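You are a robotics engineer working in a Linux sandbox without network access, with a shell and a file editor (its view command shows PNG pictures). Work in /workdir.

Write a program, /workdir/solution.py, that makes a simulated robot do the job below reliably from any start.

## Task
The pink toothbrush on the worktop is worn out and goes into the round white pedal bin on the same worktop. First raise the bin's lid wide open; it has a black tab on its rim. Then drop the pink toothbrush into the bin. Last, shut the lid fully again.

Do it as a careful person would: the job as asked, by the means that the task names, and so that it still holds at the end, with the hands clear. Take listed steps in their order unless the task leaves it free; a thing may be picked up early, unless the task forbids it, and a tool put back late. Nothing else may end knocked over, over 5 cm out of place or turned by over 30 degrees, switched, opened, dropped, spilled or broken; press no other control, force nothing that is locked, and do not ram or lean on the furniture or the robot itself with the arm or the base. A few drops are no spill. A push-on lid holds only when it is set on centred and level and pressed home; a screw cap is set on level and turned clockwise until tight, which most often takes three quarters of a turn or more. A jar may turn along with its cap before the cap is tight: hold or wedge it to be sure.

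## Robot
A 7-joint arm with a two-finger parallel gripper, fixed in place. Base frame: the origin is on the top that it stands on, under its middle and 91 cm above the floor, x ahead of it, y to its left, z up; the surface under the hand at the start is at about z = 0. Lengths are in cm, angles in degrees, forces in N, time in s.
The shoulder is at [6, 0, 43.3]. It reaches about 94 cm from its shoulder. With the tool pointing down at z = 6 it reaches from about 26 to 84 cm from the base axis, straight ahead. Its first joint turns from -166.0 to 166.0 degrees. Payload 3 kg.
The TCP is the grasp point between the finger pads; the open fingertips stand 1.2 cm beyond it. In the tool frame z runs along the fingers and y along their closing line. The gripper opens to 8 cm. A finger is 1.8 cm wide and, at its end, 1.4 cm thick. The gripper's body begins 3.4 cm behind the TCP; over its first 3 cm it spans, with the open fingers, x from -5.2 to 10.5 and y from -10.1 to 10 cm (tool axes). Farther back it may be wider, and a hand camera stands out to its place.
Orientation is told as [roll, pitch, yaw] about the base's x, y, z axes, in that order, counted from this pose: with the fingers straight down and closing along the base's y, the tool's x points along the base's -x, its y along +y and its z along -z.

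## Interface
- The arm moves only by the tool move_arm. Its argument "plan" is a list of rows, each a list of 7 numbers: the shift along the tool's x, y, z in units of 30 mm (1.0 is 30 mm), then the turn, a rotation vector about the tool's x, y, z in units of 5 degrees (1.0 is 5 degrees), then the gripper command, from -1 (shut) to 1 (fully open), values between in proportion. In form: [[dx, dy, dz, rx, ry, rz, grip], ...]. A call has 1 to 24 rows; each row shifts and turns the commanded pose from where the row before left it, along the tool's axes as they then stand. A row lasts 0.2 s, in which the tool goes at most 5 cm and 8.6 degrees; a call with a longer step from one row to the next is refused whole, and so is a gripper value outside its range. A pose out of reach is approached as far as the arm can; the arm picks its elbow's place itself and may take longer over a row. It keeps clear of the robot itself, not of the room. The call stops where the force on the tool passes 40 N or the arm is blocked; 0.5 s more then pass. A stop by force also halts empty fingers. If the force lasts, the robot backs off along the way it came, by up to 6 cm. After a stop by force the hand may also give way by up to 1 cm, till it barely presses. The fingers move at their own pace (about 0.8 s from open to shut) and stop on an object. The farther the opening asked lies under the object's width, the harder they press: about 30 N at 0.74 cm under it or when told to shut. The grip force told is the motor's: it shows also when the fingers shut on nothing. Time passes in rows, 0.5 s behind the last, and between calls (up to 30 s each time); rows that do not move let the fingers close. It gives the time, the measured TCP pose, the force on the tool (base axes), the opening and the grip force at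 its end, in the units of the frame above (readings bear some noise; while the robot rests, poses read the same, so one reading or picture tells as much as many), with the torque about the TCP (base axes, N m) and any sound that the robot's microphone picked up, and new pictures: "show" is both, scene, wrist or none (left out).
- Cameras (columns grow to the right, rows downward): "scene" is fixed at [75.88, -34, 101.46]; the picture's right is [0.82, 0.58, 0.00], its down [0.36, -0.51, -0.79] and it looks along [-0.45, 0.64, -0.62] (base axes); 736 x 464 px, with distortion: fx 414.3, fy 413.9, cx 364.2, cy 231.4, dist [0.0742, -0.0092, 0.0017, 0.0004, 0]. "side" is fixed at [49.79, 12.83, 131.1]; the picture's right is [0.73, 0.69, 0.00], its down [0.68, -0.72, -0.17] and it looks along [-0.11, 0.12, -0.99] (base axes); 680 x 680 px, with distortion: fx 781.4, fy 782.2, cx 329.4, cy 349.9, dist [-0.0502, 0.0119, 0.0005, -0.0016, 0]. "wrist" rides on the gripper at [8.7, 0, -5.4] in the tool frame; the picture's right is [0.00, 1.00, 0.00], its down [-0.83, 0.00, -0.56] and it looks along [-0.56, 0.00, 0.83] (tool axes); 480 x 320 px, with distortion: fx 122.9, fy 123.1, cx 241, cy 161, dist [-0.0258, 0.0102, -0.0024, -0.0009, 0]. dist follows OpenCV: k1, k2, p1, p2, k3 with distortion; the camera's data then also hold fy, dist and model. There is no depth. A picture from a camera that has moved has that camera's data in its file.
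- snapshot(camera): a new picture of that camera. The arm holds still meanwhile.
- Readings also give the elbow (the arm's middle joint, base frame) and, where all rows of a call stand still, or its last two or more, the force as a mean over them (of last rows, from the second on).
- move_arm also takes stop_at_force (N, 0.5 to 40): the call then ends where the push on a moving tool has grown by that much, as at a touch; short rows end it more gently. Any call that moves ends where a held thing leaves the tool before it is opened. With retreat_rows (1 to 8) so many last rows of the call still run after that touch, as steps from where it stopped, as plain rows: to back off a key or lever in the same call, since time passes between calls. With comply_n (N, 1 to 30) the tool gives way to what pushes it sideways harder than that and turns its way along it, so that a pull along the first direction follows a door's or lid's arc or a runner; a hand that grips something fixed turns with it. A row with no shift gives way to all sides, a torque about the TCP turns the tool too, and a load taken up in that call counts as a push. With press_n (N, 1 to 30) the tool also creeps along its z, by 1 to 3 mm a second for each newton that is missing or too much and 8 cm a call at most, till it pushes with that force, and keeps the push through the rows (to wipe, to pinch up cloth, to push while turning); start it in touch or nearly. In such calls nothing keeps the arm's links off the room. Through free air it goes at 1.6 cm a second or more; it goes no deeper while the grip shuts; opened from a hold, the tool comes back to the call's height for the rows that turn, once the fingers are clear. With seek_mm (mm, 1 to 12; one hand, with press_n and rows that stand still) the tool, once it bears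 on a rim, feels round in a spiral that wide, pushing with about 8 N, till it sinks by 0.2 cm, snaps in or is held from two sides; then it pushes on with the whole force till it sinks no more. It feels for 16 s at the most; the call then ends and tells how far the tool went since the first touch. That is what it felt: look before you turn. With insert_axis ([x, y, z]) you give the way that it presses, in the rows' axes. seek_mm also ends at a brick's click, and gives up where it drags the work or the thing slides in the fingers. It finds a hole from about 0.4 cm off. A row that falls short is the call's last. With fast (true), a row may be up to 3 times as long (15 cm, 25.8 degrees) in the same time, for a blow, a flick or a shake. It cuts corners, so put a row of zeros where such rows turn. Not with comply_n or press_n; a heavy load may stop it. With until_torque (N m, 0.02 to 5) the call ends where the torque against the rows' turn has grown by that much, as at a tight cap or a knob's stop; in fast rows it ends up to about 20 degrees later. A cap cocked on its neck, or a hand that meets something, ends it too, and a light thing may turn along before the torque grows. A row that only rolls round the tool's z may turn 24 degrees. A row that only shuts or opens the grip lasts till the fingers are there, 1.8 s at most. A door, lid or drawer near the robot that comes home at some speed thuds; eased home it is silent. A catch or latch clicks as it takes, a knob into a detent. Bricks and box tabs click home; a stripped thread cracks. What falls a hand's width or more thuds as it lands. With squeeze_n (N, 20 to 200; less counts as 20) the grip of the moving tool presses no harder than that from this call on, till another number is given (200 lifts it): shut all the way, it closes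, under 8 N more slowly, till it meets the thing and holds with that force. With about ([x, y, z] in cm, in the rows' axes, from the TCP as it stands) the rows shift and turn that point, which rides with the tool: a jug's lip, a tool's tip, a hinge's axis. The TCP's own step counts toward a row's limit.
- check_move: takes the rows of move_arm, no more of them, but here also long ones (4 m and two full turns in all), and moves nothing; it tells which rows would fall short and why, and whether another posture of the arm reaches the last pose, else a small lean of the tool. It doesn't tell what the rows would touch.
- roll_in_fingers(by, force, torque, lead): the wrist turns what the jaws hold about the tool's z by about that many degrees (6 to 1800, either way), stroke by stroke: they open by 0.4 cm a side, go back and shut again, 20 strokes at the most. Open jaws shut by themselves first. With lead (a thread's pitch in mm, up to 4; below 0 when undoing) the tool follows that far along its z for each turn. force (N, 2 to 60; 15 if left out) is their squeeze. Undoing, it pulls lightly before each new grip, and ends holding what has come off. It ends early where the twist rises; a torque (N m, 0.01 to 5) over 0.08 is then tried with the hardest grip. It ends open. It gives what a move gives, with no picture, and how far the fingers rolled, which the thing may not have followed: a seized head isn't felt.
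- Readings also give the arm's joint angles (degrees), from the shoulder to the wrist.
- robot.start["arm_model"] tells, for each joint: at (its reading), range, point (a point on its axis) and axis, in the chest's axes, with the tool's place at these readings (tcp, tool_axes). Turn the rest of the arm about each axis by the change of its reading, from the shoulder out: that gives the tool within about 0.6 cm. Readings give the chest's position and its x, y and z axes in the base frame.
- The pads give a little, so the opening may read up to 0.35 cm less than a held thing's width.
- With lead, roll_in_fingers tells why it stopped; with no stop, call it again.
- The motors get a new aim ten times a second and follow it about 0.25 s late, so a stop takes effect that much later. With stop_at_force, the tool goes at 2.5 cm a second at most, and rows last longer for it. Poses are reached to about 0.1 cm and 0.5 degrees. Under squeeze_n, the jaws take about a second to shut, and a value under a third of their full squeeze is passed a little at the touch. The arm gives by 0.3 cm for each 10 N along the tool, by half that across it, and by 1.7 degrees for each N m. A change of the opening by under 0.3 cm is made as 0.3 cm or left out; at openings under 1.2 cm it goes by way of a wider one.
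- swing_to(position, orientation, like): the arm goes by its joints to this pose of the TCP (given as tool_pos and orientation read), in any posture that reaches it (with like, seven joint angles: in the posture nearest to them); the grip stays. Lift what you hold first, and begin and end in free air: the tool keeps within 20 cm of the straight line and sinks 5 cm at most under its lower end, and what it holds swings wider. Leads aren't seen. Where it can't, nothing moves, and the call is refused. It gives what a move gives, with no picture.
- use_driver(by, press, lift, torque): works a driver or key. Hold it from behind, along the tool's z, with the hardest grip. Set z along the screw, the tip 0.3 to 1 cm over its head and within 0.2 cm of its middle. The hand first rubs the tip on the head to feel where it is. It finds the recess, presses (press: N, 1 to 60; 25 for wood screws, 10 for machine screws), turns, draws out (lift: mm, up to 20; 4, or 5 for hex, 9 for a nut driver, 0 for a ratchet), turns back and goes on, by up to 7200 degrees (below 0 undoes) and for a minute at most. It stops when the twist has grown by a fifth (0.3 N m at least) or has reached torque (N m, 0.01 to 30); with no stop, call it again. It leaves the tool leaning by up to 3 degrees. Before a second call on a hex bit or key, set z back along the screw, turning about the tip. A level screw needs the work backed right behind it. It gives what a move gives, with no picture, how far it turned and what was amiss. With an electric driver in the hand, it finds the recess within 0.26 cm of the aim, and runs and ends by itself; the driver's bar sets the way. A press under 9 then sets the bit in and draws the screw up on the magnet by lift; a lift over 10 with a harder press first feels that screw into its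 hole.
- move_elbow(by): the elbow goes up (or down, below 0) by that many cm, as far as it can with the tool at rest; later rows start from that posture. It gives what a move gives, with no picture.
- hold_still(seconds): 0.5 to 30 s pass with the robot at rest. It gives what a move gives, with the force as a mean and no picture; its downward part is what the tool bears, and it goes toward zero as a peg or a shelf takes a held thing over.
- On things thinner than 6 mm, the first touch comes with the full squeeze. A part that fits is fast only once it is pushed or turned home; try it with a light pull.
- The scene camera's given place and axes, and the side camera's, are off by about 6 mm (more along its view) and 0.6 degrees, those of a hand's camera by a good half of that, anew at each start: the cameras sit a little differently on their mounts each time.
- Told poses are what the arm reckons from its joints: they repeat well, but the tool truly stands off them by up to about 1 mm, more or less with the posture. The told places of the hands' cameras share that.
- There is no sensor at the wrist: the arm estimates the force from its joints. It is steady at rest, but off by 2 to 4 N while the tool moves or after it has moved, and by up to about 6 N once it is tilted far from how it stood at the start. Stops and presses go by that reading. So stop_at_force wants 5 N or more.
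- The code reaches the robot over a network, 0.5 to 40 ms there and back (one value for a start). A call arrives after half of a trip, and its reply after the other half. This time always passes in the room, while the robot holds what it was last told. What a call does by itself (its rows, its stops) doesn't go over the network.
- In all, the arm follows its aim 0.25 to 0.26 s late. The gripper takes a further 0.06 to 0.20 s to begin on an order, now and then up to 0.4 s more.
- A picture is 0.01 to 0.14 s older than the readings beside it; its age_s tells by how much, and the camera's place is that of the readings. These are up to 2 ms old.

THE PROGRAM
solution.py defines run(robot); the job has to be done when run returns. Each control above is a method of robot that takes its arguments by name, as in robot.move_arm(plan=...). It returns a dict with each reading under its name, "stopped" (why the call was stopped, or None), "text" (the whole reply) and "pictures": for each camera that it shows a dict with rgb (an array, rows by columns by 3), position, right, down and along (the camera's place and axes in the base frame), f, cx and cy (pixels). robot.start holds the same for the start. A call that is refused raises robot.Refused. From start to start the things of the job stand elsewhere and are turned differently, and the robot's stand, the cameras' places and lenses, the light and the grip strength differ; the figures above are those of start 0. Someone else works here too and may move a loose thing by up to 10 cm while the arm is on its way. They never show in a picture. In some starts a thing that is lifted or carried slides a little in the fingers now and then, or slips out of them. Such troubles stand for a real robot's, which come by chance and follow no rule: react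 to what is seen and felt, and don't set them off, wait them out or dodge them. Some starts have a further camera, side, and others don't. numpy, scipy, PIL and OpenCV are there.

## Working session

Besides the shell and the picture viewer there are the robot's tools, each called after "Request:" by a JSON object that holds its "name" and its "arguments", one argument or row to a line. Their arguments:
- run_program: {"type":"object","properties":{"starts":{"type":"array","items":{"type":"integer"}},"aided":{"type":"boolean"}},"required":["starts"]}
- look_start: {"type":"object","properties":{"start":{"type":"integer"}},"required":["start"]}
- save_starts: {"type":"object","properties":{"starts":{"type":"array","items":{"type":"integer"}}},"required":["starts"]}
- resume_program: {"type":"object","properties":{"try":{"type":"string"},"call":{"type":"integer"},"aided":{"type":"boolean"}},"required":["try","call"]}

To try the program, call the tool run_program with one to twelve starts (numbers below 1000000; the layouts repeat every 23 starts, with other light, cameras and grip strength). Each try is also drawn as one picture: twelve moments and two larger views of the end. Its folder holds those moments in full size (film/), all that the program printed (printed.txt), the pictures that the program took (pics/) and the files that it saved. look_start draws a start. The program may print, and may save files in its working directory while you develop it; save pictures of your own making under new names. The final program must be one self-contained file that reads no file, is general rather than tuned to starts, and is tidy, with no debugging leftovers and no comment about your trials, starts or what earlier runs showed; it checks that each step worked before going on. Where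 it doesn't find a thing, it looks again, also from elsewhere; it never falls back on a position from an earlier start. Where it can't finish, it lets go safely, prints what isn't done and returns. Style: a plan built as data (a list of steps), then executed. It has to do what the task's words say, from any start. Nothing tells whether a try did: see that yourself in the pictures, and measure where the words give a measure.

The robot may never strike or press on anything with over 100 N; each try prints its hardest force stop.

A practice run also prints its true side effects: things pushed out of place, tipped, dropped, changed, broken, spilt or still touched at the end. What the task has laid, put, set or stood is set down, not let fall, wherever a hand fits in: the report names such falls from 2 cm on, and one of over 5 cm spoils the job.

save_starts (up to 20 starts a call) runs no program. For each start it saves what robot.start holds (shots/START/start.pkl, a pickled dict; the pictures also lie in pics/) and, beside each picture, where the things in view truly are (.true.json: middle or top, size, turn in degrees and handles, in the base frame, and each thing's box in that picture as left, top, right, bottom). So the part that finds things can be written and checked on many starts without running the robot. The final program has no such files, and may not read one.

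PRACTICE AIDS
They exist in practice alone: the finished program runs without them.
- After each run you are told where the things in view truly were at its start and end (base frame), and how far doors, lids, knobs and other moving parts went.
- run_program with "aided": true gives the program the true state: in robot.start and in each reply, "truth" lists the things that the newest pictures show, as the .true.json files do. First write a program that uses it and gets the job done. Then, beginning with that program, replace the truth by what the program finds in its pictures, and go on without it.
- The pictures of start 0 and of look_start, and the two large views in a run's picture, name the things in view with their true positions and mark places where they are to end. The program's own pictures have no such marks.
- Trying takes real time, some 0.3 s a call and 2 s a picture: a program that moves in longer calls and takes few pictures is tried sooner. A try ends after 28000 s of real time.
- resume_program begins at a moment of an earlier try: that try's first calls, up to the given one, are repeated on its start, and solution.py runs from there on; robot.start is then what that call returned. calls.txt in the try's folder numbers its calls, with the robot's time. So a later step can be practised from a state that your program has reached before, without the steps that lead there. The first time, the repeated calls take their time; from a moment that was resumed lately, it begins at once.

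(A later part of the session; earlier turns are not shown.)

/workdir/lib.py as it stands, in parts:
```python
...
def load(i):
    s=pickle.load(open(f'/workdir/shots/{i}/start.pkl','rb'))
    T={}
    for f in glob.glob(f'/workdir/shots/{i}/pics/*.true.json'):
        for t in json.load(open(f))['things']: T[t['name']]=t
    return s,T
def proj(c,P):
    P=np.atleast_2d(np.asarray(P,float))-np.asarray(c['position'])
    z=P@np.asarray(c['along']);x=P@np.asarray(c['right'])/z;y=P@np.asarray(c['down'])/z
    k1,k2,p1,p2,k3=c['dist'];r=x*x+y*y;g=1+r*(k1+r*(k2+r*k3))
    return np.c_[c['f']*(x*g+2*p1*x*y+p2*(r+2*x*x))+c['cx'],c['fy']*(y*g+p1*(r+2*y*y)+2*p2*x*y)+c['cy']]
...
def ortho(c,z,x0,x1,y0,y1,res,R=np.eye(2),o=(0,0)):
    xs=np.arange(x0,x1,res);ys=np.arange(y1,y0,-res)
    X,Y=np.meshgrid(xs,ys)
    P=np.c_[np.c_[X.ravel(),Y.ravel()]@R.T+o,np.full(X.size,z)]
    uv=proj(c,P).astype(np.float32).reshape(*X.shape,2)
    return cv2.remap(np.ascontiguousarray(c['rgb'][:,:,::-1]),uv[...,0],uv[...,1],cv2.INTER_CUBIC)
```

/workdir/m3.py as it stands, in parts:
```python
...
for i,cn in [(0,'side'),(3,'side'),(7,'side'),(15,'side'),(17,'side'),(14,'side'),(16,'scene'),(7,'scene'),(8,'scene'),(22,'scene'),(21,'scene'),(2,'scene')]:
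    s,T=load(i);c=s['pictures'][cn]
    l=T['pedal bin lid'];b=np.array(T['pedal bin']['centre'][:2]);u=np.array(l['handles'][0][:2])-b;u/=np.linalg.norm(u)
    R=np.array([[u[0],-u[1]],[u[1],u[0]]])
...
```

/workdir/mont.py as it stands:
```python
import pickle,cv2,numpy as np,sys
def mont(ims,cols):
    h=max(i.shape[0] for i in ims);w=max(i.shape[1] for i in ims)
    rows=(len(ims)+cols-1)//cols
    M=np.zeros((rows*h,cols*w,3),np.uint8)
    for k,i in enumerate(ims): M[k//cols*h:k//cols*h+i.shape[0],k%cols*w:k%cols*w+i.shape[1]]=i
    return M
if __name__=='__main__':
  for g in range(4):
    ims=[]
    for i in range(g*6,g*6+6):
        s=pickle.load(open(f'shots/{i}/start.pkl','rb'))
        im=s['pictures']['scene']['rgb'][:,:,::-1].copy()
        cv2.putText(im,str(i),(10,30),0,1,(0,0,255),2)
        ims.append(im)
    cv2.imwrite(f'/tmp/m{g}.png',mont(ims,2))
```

View /tmp/a.png

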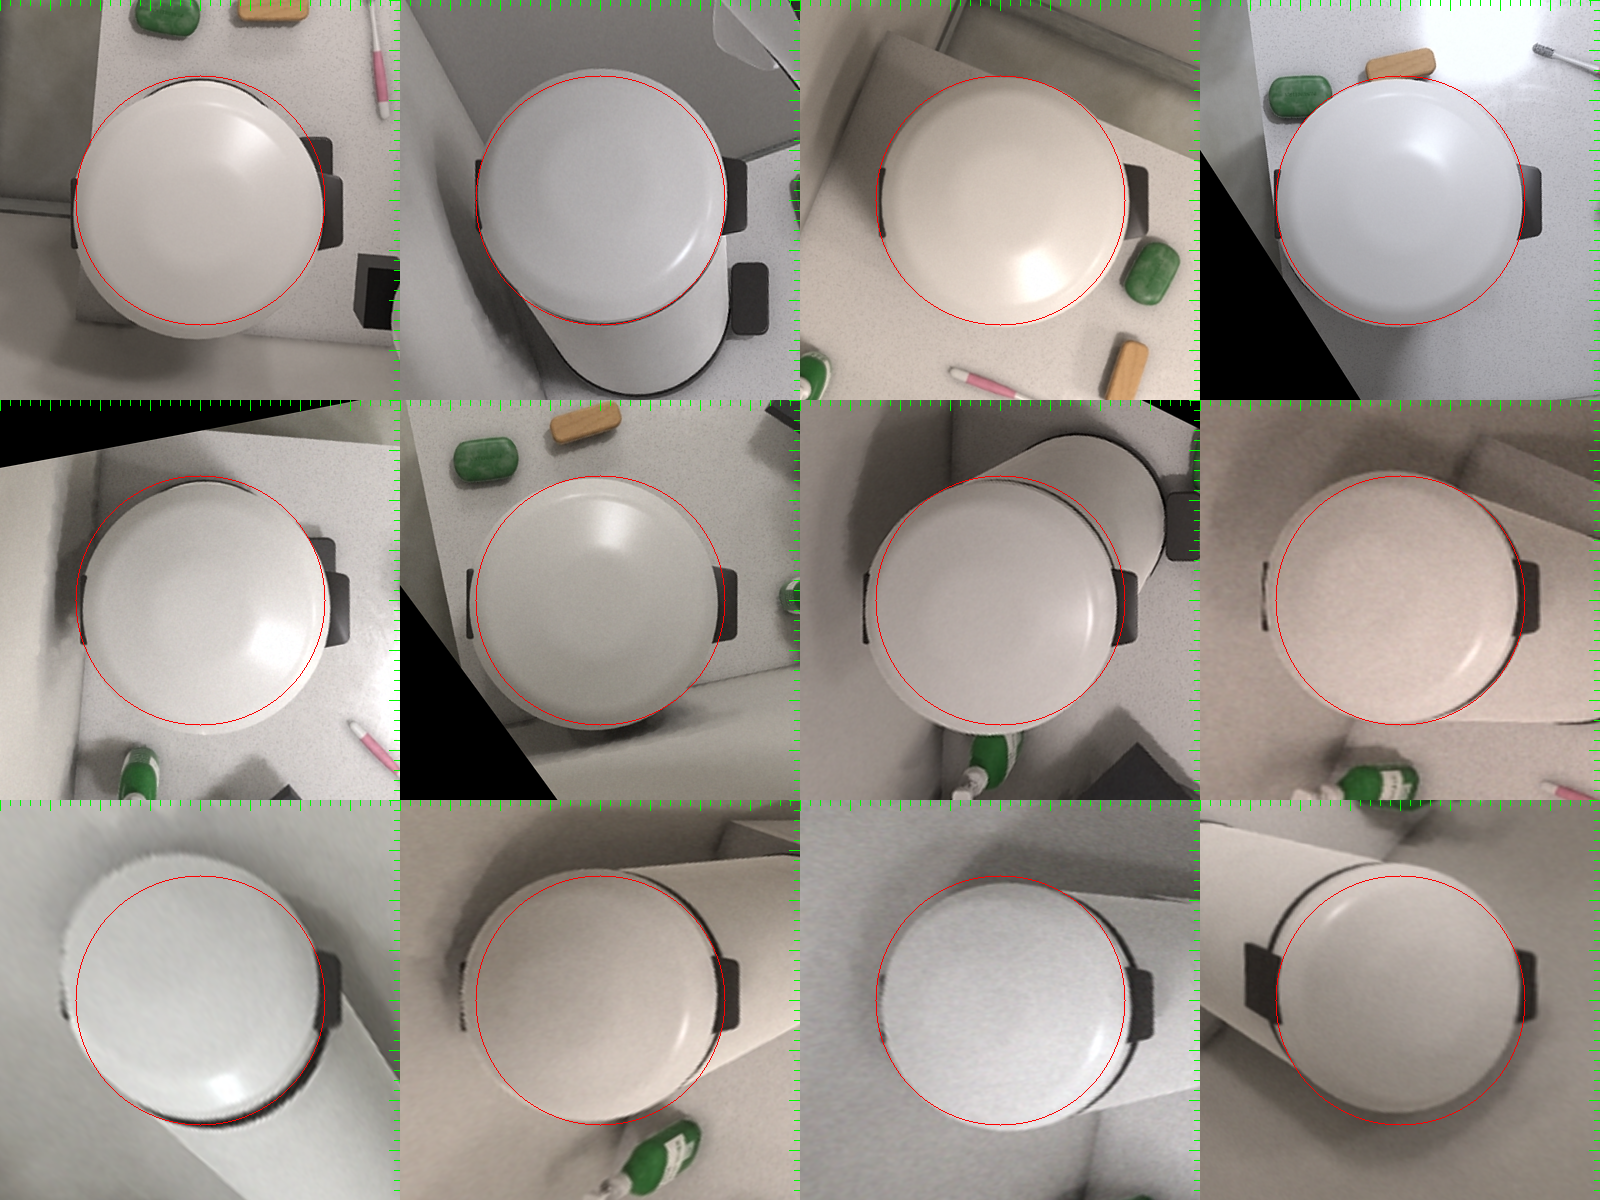

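```bash
cd /workdir; cat > m4.py <<'E'
from lib import *
for g in range(2):
  ims=[]
  for i in range(g*12,g*12+12):
    s,T=load(i);c=s['pictures']['scene']
    im=ortho(c,0,-60,100,-90,70,0.35)
    def px(x,y): return (int((x+60)/.35),int((70-y)/.35))
    for x in range(-60,100,20):
        for y in range(-80,80,20): cv2.circle(im,px(x,y),1,(0,0,255),-1)
    cv2.circle(im,px(0,0),3,(0,255,255),-1)
    b=T['pedal bin']['centre'];cv2.circle(im,px(*b[:2]),int(12.5/.35),(0,255,0),1)
    cv2.circle(im,px(*T['pedal bin lid']['handles'][0][:2]),4,(255,0,0),-1)
    cv2.putText(im,str(i),(10,30),0,1,(0,0,255),2)
    ims.append(im)
  cv2.imwrite(f'/tmp/a{g}.png',mont(ims,4))
E
python3 m4.py
```

```text
(no output)
```

View /tmp/a0.png

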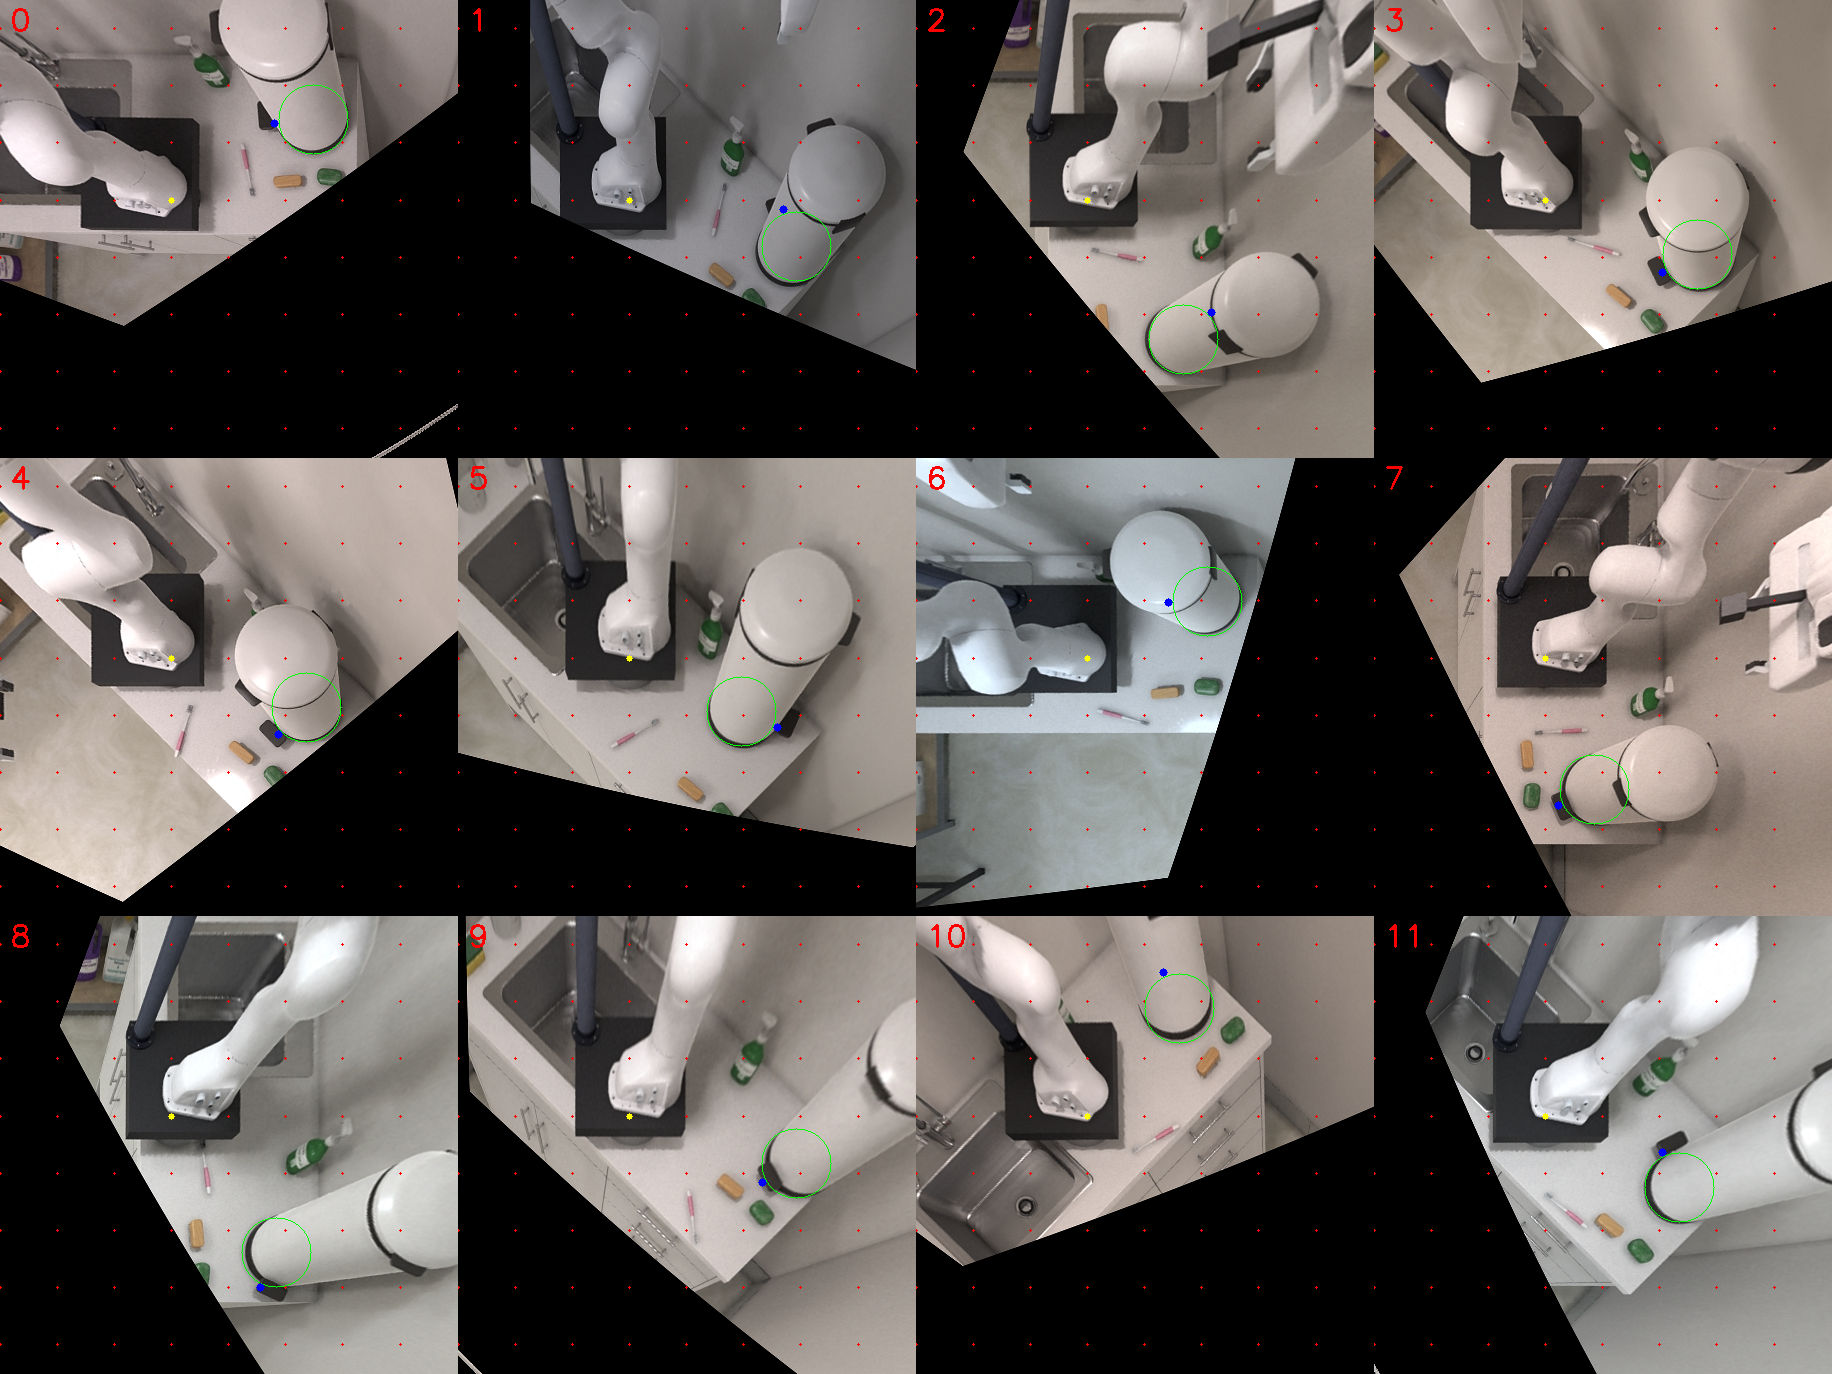

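View /tmp/a1.png

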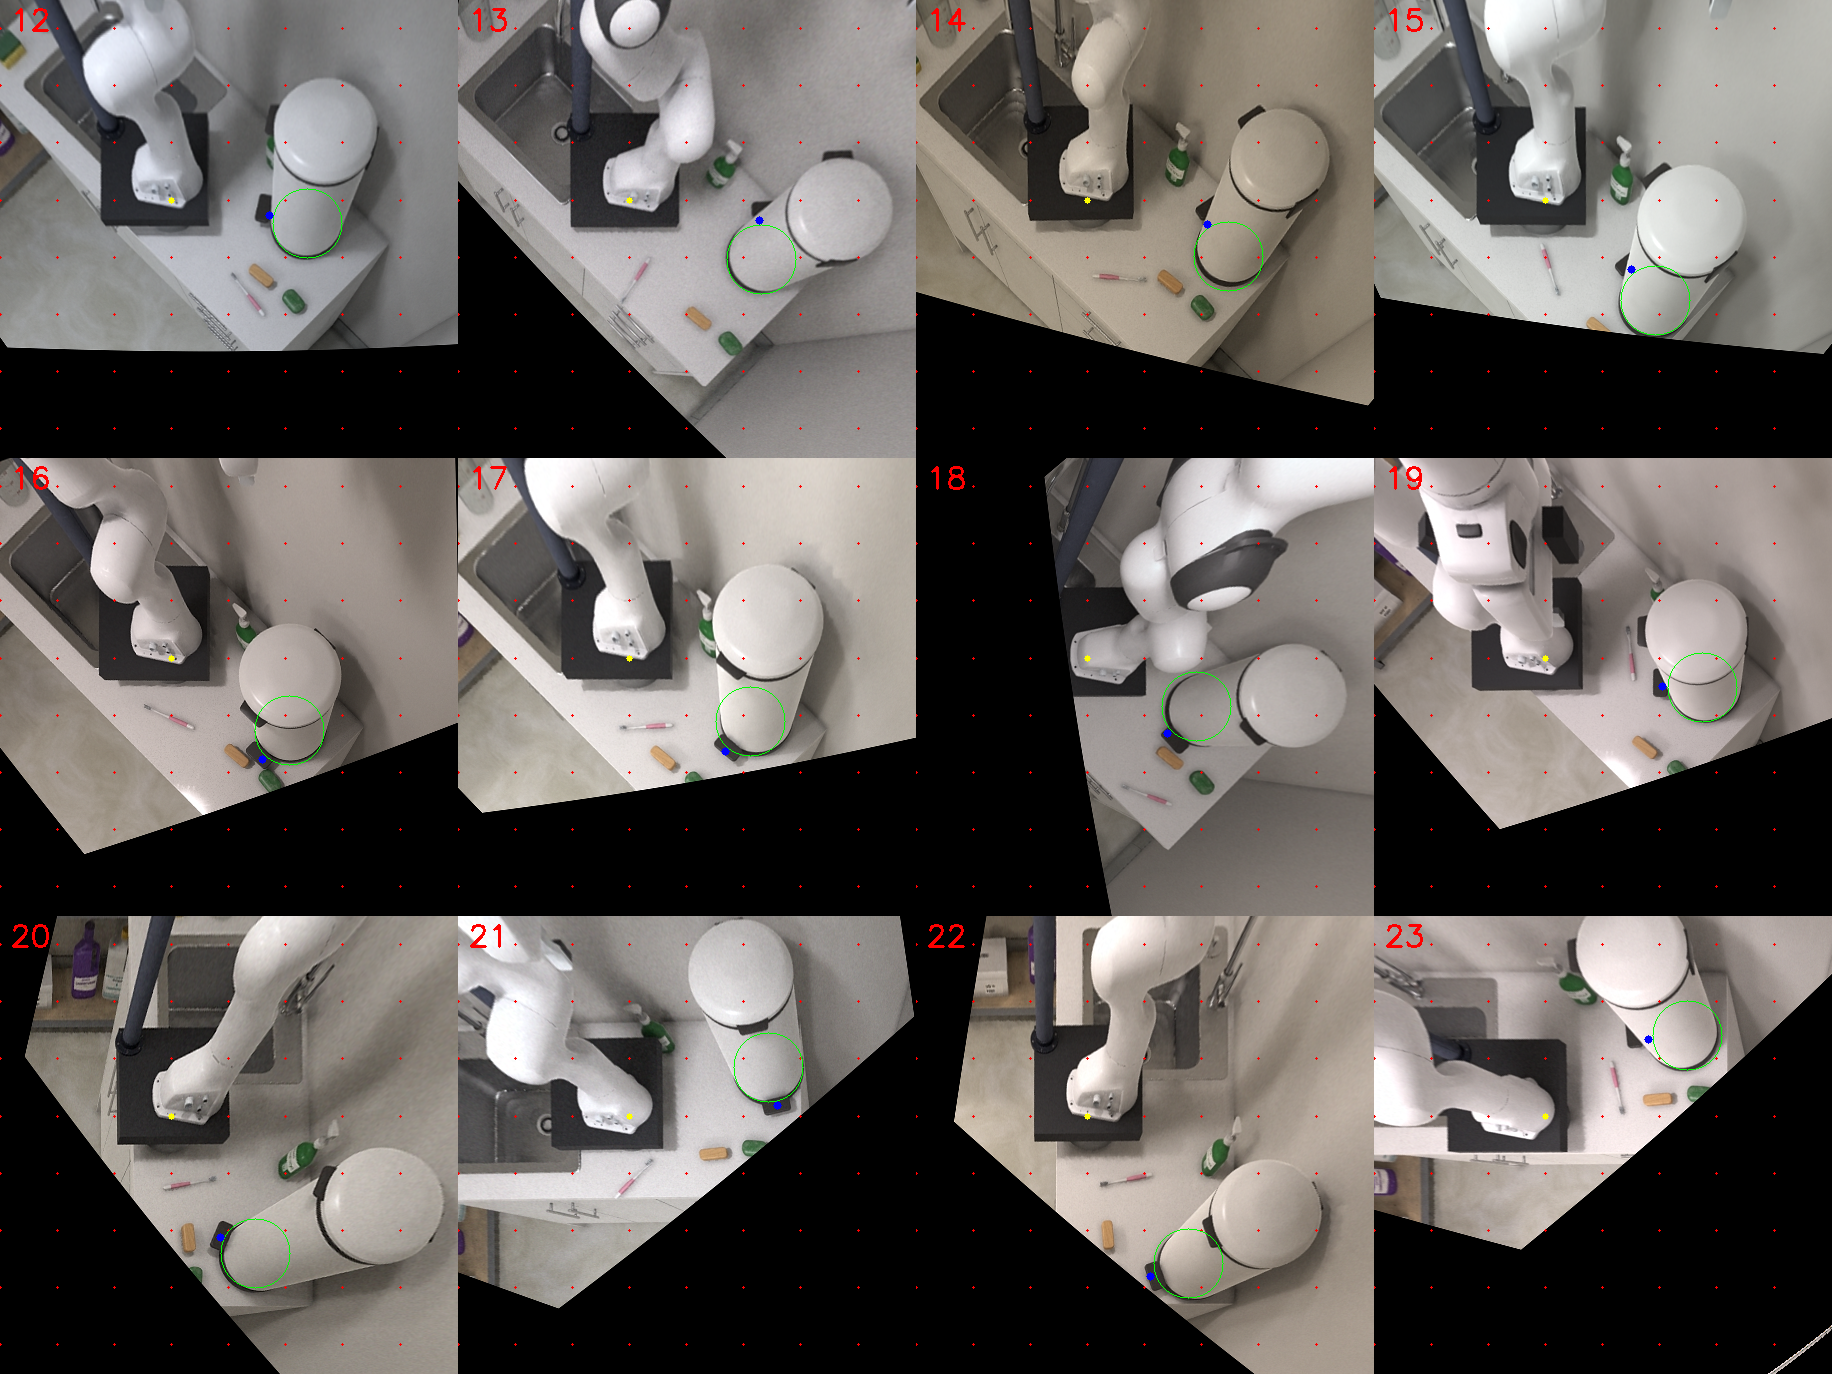

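```bash
cd /workdir; cat > kin0.py <<'E'
from lib import *
DH=[(0,33.3,0),(0,0,-90),(0,31.6,90),(8.25,0,90),(-8.25,38.4,-90),(0,0,90),(8.8,0,90)]
def frames(r):
    q=np.radians([r[0],r[1],r[2],-r[3],r[4],180-r[5],r[6]+45])
    T=np.eye(4);T[:3,3]=[6,0,10];out=[T]
    for (a,d,al),t in zip(DH,q):
        ca,sa=np.cos(np.radians(al)),np.sin(np.radians(al));c,s=np.cos(t),np.sin(t)
        T=T@np.array([[c,-s,0,a],[s*ca,c*ca,-sa,-d*sa],[s*sa,c*sa,ca,d*ca],[0,0,0,1]]);out.append(T)
    return out
if __name__=='__main__':
  np.set_printoptions(precision=3,suppress=True)
  for i in range(6):
    s,T=load(i);m=s['arm_model'];F=frames(m['at'])
    print(m['at'])
    print(np.array([F[k+1][:3,2]@np.array(m['axis'][k]) for k in range(7)]), [np.round(np.linalg.norm(np.cross(np.array(m['point'][k])+[0,0,43.3]-F[k+1][:3,3],F[k+1][:3,2])),2) for k in range(7)])
    Tt=np.eye(4);Tt[:3,:3]=np.array(m['tool_axes']).T;Tt[:3,3]=np.array(m['tcp'])+[0,0,43.3]
    print(np.linalg.inv(F[7])@Tt)
    c=s['pictures']['wrist'];print('cam',Tt[:3,:3].T@(c['position']-Tt[:3,3]),Tt[:3,:3].T@c['along'],Tt[:3,:3].T@c['right'])
E
python3 kin0.py
```

```text
[29.37, -24.92, 6.97, 100.3, 3.02, 104.44, 36.52]
[ 1.  1.  1. -1.  1. -1.  1.] [np.float64(0.0), np.float64(0.0), np.float64(0.0), np.float64(0.01), np.float64(0.0), np.float64(0.0), np.float64(0.0)]
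[[-0.707 -0.707  0.    -0.002]
 [ 0.707 -0.707 -0.    -0.005]
 [ 0.     0.     1.    20.701]
 [ 0.     0.     0.     1.   ]]
cam [ 8.659  0.049 -5.332] [-0.563 -0.001  0.827] [-0.001  1.     0.001]
[-16.69, -33.58, -10.84, 103.85, -6.36, 109.03, -27.89]
[ 1.  1.  1. -1.  1. -1.  1.] [np.float64(0.0), np.float64(0.0), np.float64(0.0), np.float64(0.0), np.float64(0.0), np.float64(0.0), np.float64(0.0)]
[[-0.707 -0.707 -0.     0.007]
 [ 0.707 -0.707 -0.     0.003]
 [-0.    -0.     1.    20.698]
 [ 0.     0.     0.     1.   ]]
cam [ 8.712  0.019 -5.313] [-0.563 -0.     0.826] [0.001 1.    0.   ]
[-92.43, -20.48, -4.18, 95.05, -1.44, 105.32, -96.46]
[ 1.  1.  1. -1.  1. -1.  1.] [np.float64(0.0), np.float64(0.0), np.float64(0.01), np.float64(0.01), np.float64(0.01), np.float64(0.01), np.float64(0.0)]
[[-0.707 -0.707 -0.    -0.005]
 [ 0.707 -0.707 -0.    -0.   ]
 [ 0.    -0.     1.    20.703]
 [ 0.     0.     0.     1.   ]]
cam [ 8.684 -0.067 -5.32 ] [-0.563 -0.     0.827] [-0.  1.  0.]
[-13.01, -21.8, -16.38, 83.89, -6.75, 116.93, -31.35]
[ 1.  1.  1. -1.  1. -1.  1.] [np.float64(0.0), np.float64(0.0), np.float64(0.0), np.float64(0.0), np.float64(0.01), np.float64(0.0), np.float64(0.0)]
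[[-0.707 -0.707  0.     0.002]
 [ 0.707 -0.707  0.     0.007]
 [ 0.     0.     1.    20.694]
 [ 0.     0.     0.     1.   ]]
cam [ 8.609 -0.02  -5.322] [-0.563 -0.001  0.827] [0.    1.    0.001]
[-72.73, -11.51, -2.9, 87.24, -0.57, 104.29, -75.62]
[ 1.  1.  1. -1.  1. -1.  1.] [np.float64(0.0), np.float64(0.0), np.float64(0.0), np.float64(0.0), np.float64(0.0), np.float64(0.0), np.float64(0.0)]
[[-0.707 -0.707  0.    -0.005]
 [ 0.707 -0.707 -0.    -0.004]
 [ 0.     0.     1.    20.694]
 [ 0.     0.     0.     1.   ]]
cam [ 8.708  0.019 -5.323] [-0.561  0.     0.828] [-0.001  1.    -0.   ]
[-1.55, -35.58, -4.21, 98.35, -2.76, 117.14, -6.21]
[ 1.  1.  1. -1.  1. -1.  1.] [np.float64(0.0), np.float64(0.0), np.float64(0.0), np.float64(0.0), np.float64(0.01), np.float64(0.0), np.float64(0.0)]
[[-0.707 -0.707  0.     0.004]
 [ 0.707 -0.707  0.     0.007]
 [-0.     0.     1.    20.701]
 [ 0.     0.     0.     1.   ]]
cam [ 8.671 -0.055 -5.318] [-0.563 -0.     0.826] [-0.  1.  0.]
```

```bash
cd /workdir; cat > ov.py <<'E'
from kin0 import *
SP={
1:[(0,-7,0,6),(0,-2,0,6),(0,0,-12,6),(0,0,-17,6)],
2:[(0,0,2,6),(0,0,7,6),(0,-7,2,5.5),(0,-12,0,6),(0,-17,0,6)],
3:[(0,0,-6,5.5),(0,0,-10,6),(4,2,-3,5.5),(8.25,5.8,0,5.6),(8.25,2,0,5.6)],
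4:[(0,0,2,5.6),(0,0,5.8,5.6),(-4,3,2,5.5),(-8.25,9.5,0,6),(-8.25,6,0,5.5)],
5:[(0,3,0,5),(0,8,0,5),(0,0,-22,6),(0,4,-18,4.5),(0,7.5,-14,3.5),(0,8.5,-10,3.5),(0,9,-5.5,3.5)],
6:[(0,0,0.9,5),(4.4,0,0,5),(8.8,3.5,0,5),(8.8,-1.5,0,4.6)],
7:[(0,0,7,4.5),(3.3,3.3,8.2,3),(5,5,8.5,2.6)],
}
HAND=[(0,y,z,2.8) for y in(-7.6,-3.8,0,3.8,7.6) for z in (-6,-8.2)]+[(10.2,0,-6.9,2.4),(6.5,0,-8.5,1.3),(-3.5,0,-5.5,2.6)]+[(0,s*4.7,z,1.1) for s in(-1,1) for z in(0.3,-1.5,-3)]
Tt=np.eye(4);c=np.sqrt(.5);Tt[:3,:3]=[[-c,-c,0],[c,-c,0],[0,0,1]];Tt[2,3]=20.7
ims=[]
for i,cn in [(1,'scene'),(2,'scene'),(7,'scene'),(8,'scene'),(13,'scene'),(6,'scene'),(15,'scene'),(21,'scene')]:
    s,T=load(i);c=s['pictures'][cn];F=frames(s['joint angles']);F.append(F[7]@Tt)
    im=cv2.resize(c['rgb'][:,:,::-1],None,fx=1.3,fy=1.3)
    for k,L in list(SP.items())+[(8,HAND)]:
        for x,y,z,r in L:
            P=(F[k]@[x,y,z,1])[:3];uv=proj(c,P)[0]*1.3;d=(P-c['position'])@c['along']
            cv2.circle(im,tuple(uv.astype(int)),int(1.3*r*c['f']/d),[(0,0,255),(0,160,0),(255,0,0)][k%3],1)
    for z in (7.5,10):
        pts=proj(c,[(-17,-15,z),(15,-15,z),(15,19,z),(-17,19,z)])*1.3
        cv2.polylines(im,[pts.astype(np.int32)],True,(0,255,255),1)
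    ims.append(im)
cv2.imwrite('/tmp/a.png',mont(ims[:4],2));cv2.imwrite('/tmp/b.png',mont(ims[4:],2))
E
python3 ov.py
```

```text
(no output)
```

View /tmp/a.png

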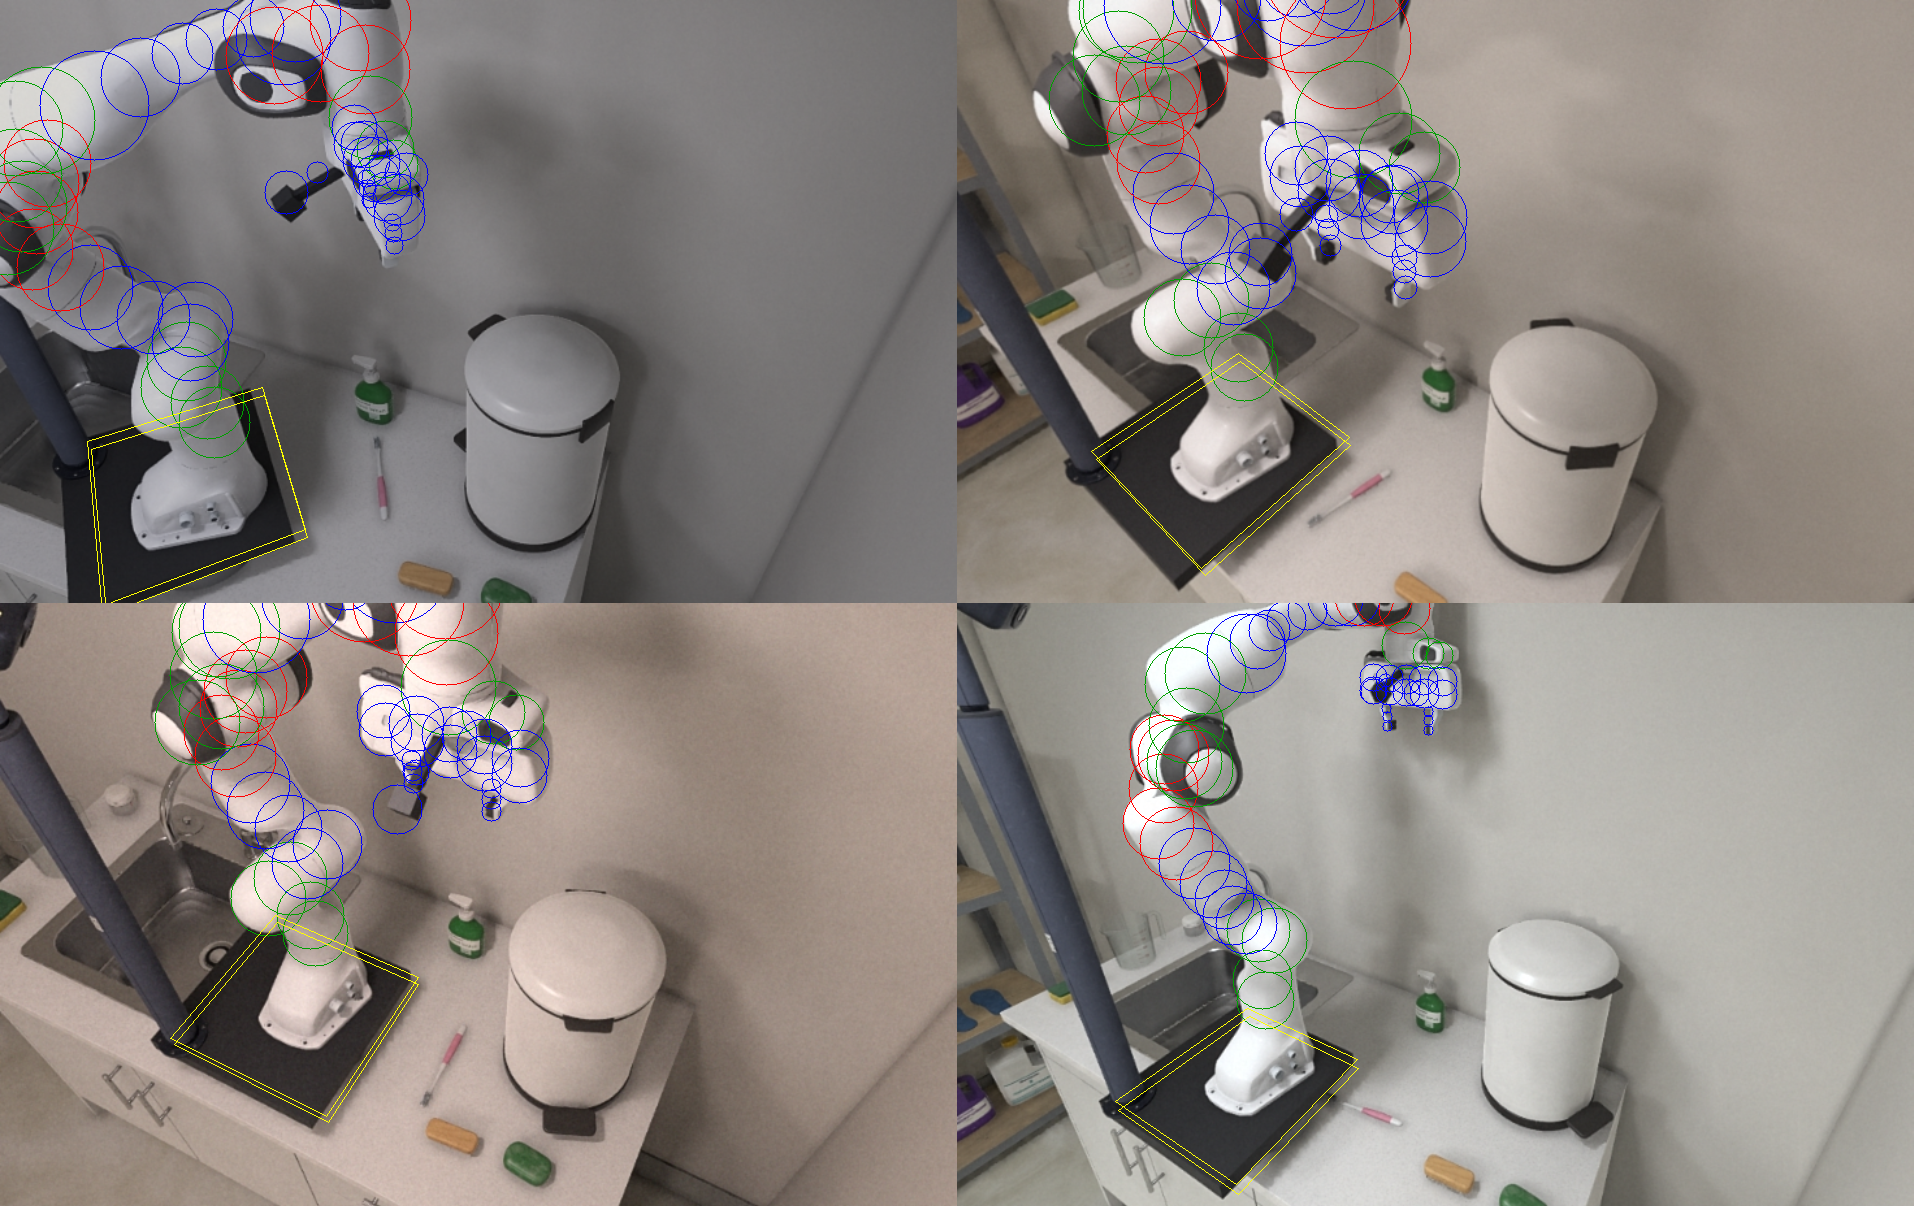

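```bash
cd /workdir; cat > base.py <<'E'
import numpy as np, cv2, pickle
from scipy.spatial.transform import Rotation as Rot
R0=np.diag([-1.,1,-1])
def pose(r): return np.array(r['tool_pos'],float), Rot.from_euler('xyz',r['orientation'],degrees=True).as_matrix()@R0
def rows(p,R,way,grip,step=3.0,turn=6.0):
    out=[]
    for p1,R1 in way:
        rv=Rot.from_matrix(R.T@R1).as_rotvec()
        n=max(1,int(np.ceil(max(np.linalg.norm(p1-p)/step,np.degrees(np.linalg.norm(rv))/turn))))
        d=(p1-p)/n
        for k in range(n):
            out.append([*(R.T@d/3),*(np.degrees(rv)/n/5),grip]);R=R@Rot.from_rotvec(rv/n).as_matrix()
        p=p1
    return [[float(v) for v in r] for r in out]
class B:
    def __init__(s,robot): s.r=robot;s.last=robot.start;s.g=1.0
    def rep(s,tag):
        l=s.last;print(tag,'t',l['clock'],l['tool_pos'],l['orientation'],'F',l['contact_force'],'T',l['torque'],'w',l['gripper_width'],l['gripper_force'],'q',l['joint angles'],l['stopped'],[x for x in l['text'].split('\n') if 'sound' in x or 'hear' in x])
    def go(s,way,tag='',step=3.0,turn=6.0,**k):
        rr=rows(*pose(s.last),way,s.g,step,turn)
        for i in range(0,len(rr),24):
            s.last=s.r.move_arm(plan=rr[i:i+24],**k);s.rep(tag)
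            if s.last['stopped']: break
    def grip(s,g,**k):
        s.g=g;s.last=s.r.move_arm(plan=[[0,0,0,0,0,0,g]],**k);s.rep('grip')
    def truth(s,cam='scene'):
        r=s.r.snapshot(camera=cam);t=r.get('truth');return t
def things(t):
    if isinstance(t,dict): t=t.get('things',t)
    return {x['name']:x for x in t}
E
cat > e1.py <<'E'
def run(robot):
    b=B(robot);print(robot.start['truth']);T=things(robot.start['truth'])
    l=T['pedal bin lid'];h=np.array(l['handles'][0]);pv=np.array(l['pivot']);u=h-pv;u[2]=0;u/=np.linalg.norm(u);ax=np.cross(u,[0,0,1.])
    z=np.array([0,0,-1.]);R=np.c_[u,np.cross(z,u),z]
    for dz in (20,10,5,2.5,0):
        b.go([(h+[0,0,dz],R)],'down',show='wrist',step=3 if dz>4 else 1)
    b.grip(-1,squeeze_n=30,show='both')
    print(b.last['text'])
    def at(a): return pv+Rot.from_rotvec(ax*np.radians(a)).apply(h-pv)
    for a0 in range(0,90,15):
        b.go([(at(a),R) for a in range(a0+3,a0+16,3)],'lift %d'%(a0+15),show='both')
        print(things(b.last['truth'])['pedal bin lid']['now'],things(b.last['truth'])['pedal bin']['centre'])
    b.go([(at(a),R) for a in (92,93)],'lift',show='both')
    print(things(b.last['truth'])['pedal bin lid'])
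    b.grip(1,show='both')
    b.last=robot.hold_still(seconds=3);print(things(b.truth())['pedal bin lid'])
    for a1 in (85,75,60,45):
        a0=things(b.truth())['pedal bin lid']['now']
        if a0<a1: break
        b.go([(at(a0),R)],'re')
        b.grip(-1)
        b.go([(at(a),R) for a in np.linspace(a0,a1,6)[1:]],'lower')
        b.grip(1,show='both');print(b.last['text'])
        b.last=robot.hold_still(seconds=3);print(b.last['text']);print(a1,things(b.truth())['pedal bin lid'])
E
cat base.py e1.py > solution.py
```

```text
(no output)
```

Request:
{"name": "run_program", "arguments": {
  "starts": [19],
  "aided": true
}}

```text
start 19: the program ran to its end; ended at 68 s after 44 calls; force stops 0; side effects: bin was pushed out of place; picture: runs/003_start19/film.png
truly, at the start (base frame, cm): pedal bin lid middle [54.7, -10.3, 36.3], turned to -0.0 degrees (shut 0.0, open 94.0); toothbrush middle [28.9, 1.6, 0.8], turned 96.0 degrees; pedal bin middle [54.8, -10.3, 17.3], turned -91.0 degrees
truly, at the end (base frame, cm): pedal bin lid middle [72.2, -7.8, 47.4], turned to 94.0 degrees (shut 0.0, open 94.0); toothbrush middle [28.9, 1.6, 0.8], turned 96.0 degrees; pedal bin middle [58.9, -14.3, 17.3], turned -64.0 degrees
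truly, parts that move: pedal bin lid turns from 0 (shut) to 94 (open) degrees: -0 at the start, -0 to 94 on the way, 94 at the end; soap dispenser pump slides from 0 (shut) to 13 (open) mm: -0 at the start, -0 to -0 on the way, -0 at the end; pedal turns from 0 (shut) to 6 (open) degrees: -0 at the start, -0 to -0 on the way, -0 at the end
 -12.1, -3.2, 110.6, -0.5, 81.3, -10.5]
elbow: [7.4, -0.7, 75.89]
joints allow a turn about the tool's z of: [130.0, -200.0]
chest position: [0.0, -0.01, 43.28]
chest axes: [[1.0, 0.0, 0.0], [0.0, 1.0, 0.0], [0.0, 0.0, 1.0]]
clock: 55.9
tool_pos: [54.42, -10.34, 57.72]
orientation: [0.1, -0.2, -1.1]
contact_force: [1.3, 0.6, 0.2]
mean force: [1.35, 0.59, 0.19]
torque: [-0.18, 0.25, 0.0]
gripper_width: 8.0
gripper_force: 0.1
joint angles: [-8.6, -12.1, -3.2, 110.6, -0.5, 81.3, -10.5]
elbow: [7.4, -0.7, 75.89]
chest position: [0.0, -0.01, 43.28]
chest axes: [[1.0, 0.0, 0.0], [0.0, 1.0, 0.0], [0.0, 0.0, 1.0]]
60 {'name': 'pedal bin lid', 'centre': [72.2, -7.8, 47.4], 'handles': [[72.0, -7.9, 61.0]], 'moves': 'turns', 'axis': [-0.44, 0.9, 0.0], 'pivot': [70.2, -8.8, 34.9], 'now': 94.0, 'shut_open': [0.0, 94.0]}
re t 57.7 [69.31, -10.44, 60.99] [0.0, 0.3, -1.1] F [0.4, -0.5, -1.5] T [-0.06, 0.06, -0.1] w 8.0 0.0 q [-7.5, 18.4, -2.4, 67.4, 0.7, 94.6, -8.6] None []
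grip t 60.4 [69.33, -10.52, 60.95] [0.0, 0.4, -1.2] F [1.2, 0.3, -0.8] T [-0.07, 0.11, 0.0] w 0.0 25.7 q [-7.6, 18.5, -2.4, 67.2, 0.7, 94.7, -8.7] None []
lower t 63.0 [49.0, -10.1, 53.48] [-0.3, -0.3, -1.1] F [-0.6, -1.9, -0.7] T [0.1, 0.04, 0.06] w 0.0 25.6 q [-8.7, -21.7, -3.8, 126.1, -1.7, 75.3, -10.7] None []
grip t 64.5 [49.0, -10.1, 53.47] [-0.3, -0.3, -1.1] F [-0.5, -1.9, -0.9] T [0.09, 0.08, 0.06] w 8.0 0.1 q [-8.7, -21.7, -3.8, 126.1, -1.7, 75.2, -10.7] None []
clock: 64.5
tool_pos: [49.0, -10.1, 53.47]
orientation: [-0.3, -0.3, -1.1]
contact_force: [-0.5, -1.9, -0.9]
mean force: [-0.48, -1.87, -0.91]
torque: [0.09, 0.08, 0.06]
gripper_width: 8.0
gripper_force: 0.1
joint angles: [-8.7, -21.7, -3.8, 126.1, -1.7, 75.2, -10.7]
elbow: [1.9, 0.08, 75.7]
joints allow a turn about the tool's z of: [140.0, -250.0]
chest position: [0.0, -0.01, 43.28]
chest axes: [[1.0, 0.0, 0.0], [0.0, 1.0, 0.0], [0.0, 0.0, 1.0]]
clock: 68.1
tool_pos: [49.01, -10.1, 53.47]
orientation: [-0.3, -0.3, -1.1]
contact_force: [-0.5, -1.9, -1.0]
mean force: [-0.48, -1.87, -0.93]
torque: [0.09, 0.06, 0.06]
gripper_width: 8.0
gripper_force: 0.0
joint angles: [-8.7, -21.7, -3.8, 126.1, -1.7, 75.2, -10.7]
elbow: [1.9, 0.08, 75.7]
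chest position: [0.0, -0.01, 43.28]
chest axes: [[1.0, 0.0, 0.0], [0.0, 1.0, 0.0], [0.0, 0.0, 1.0]]
45 {'name': 'pedal bin lid', 'centre': [72.2, -7.8, 47.4], 'handles': [[72.0, -7.9, 61.0]], 'moves': 'turns', 'axis': [-0.44, 0.9, 0.0], 'pivot': [70.2, -8.8, 34.9], 'now': 94.0, 'shut_open': [0.0, 94.0]}
```

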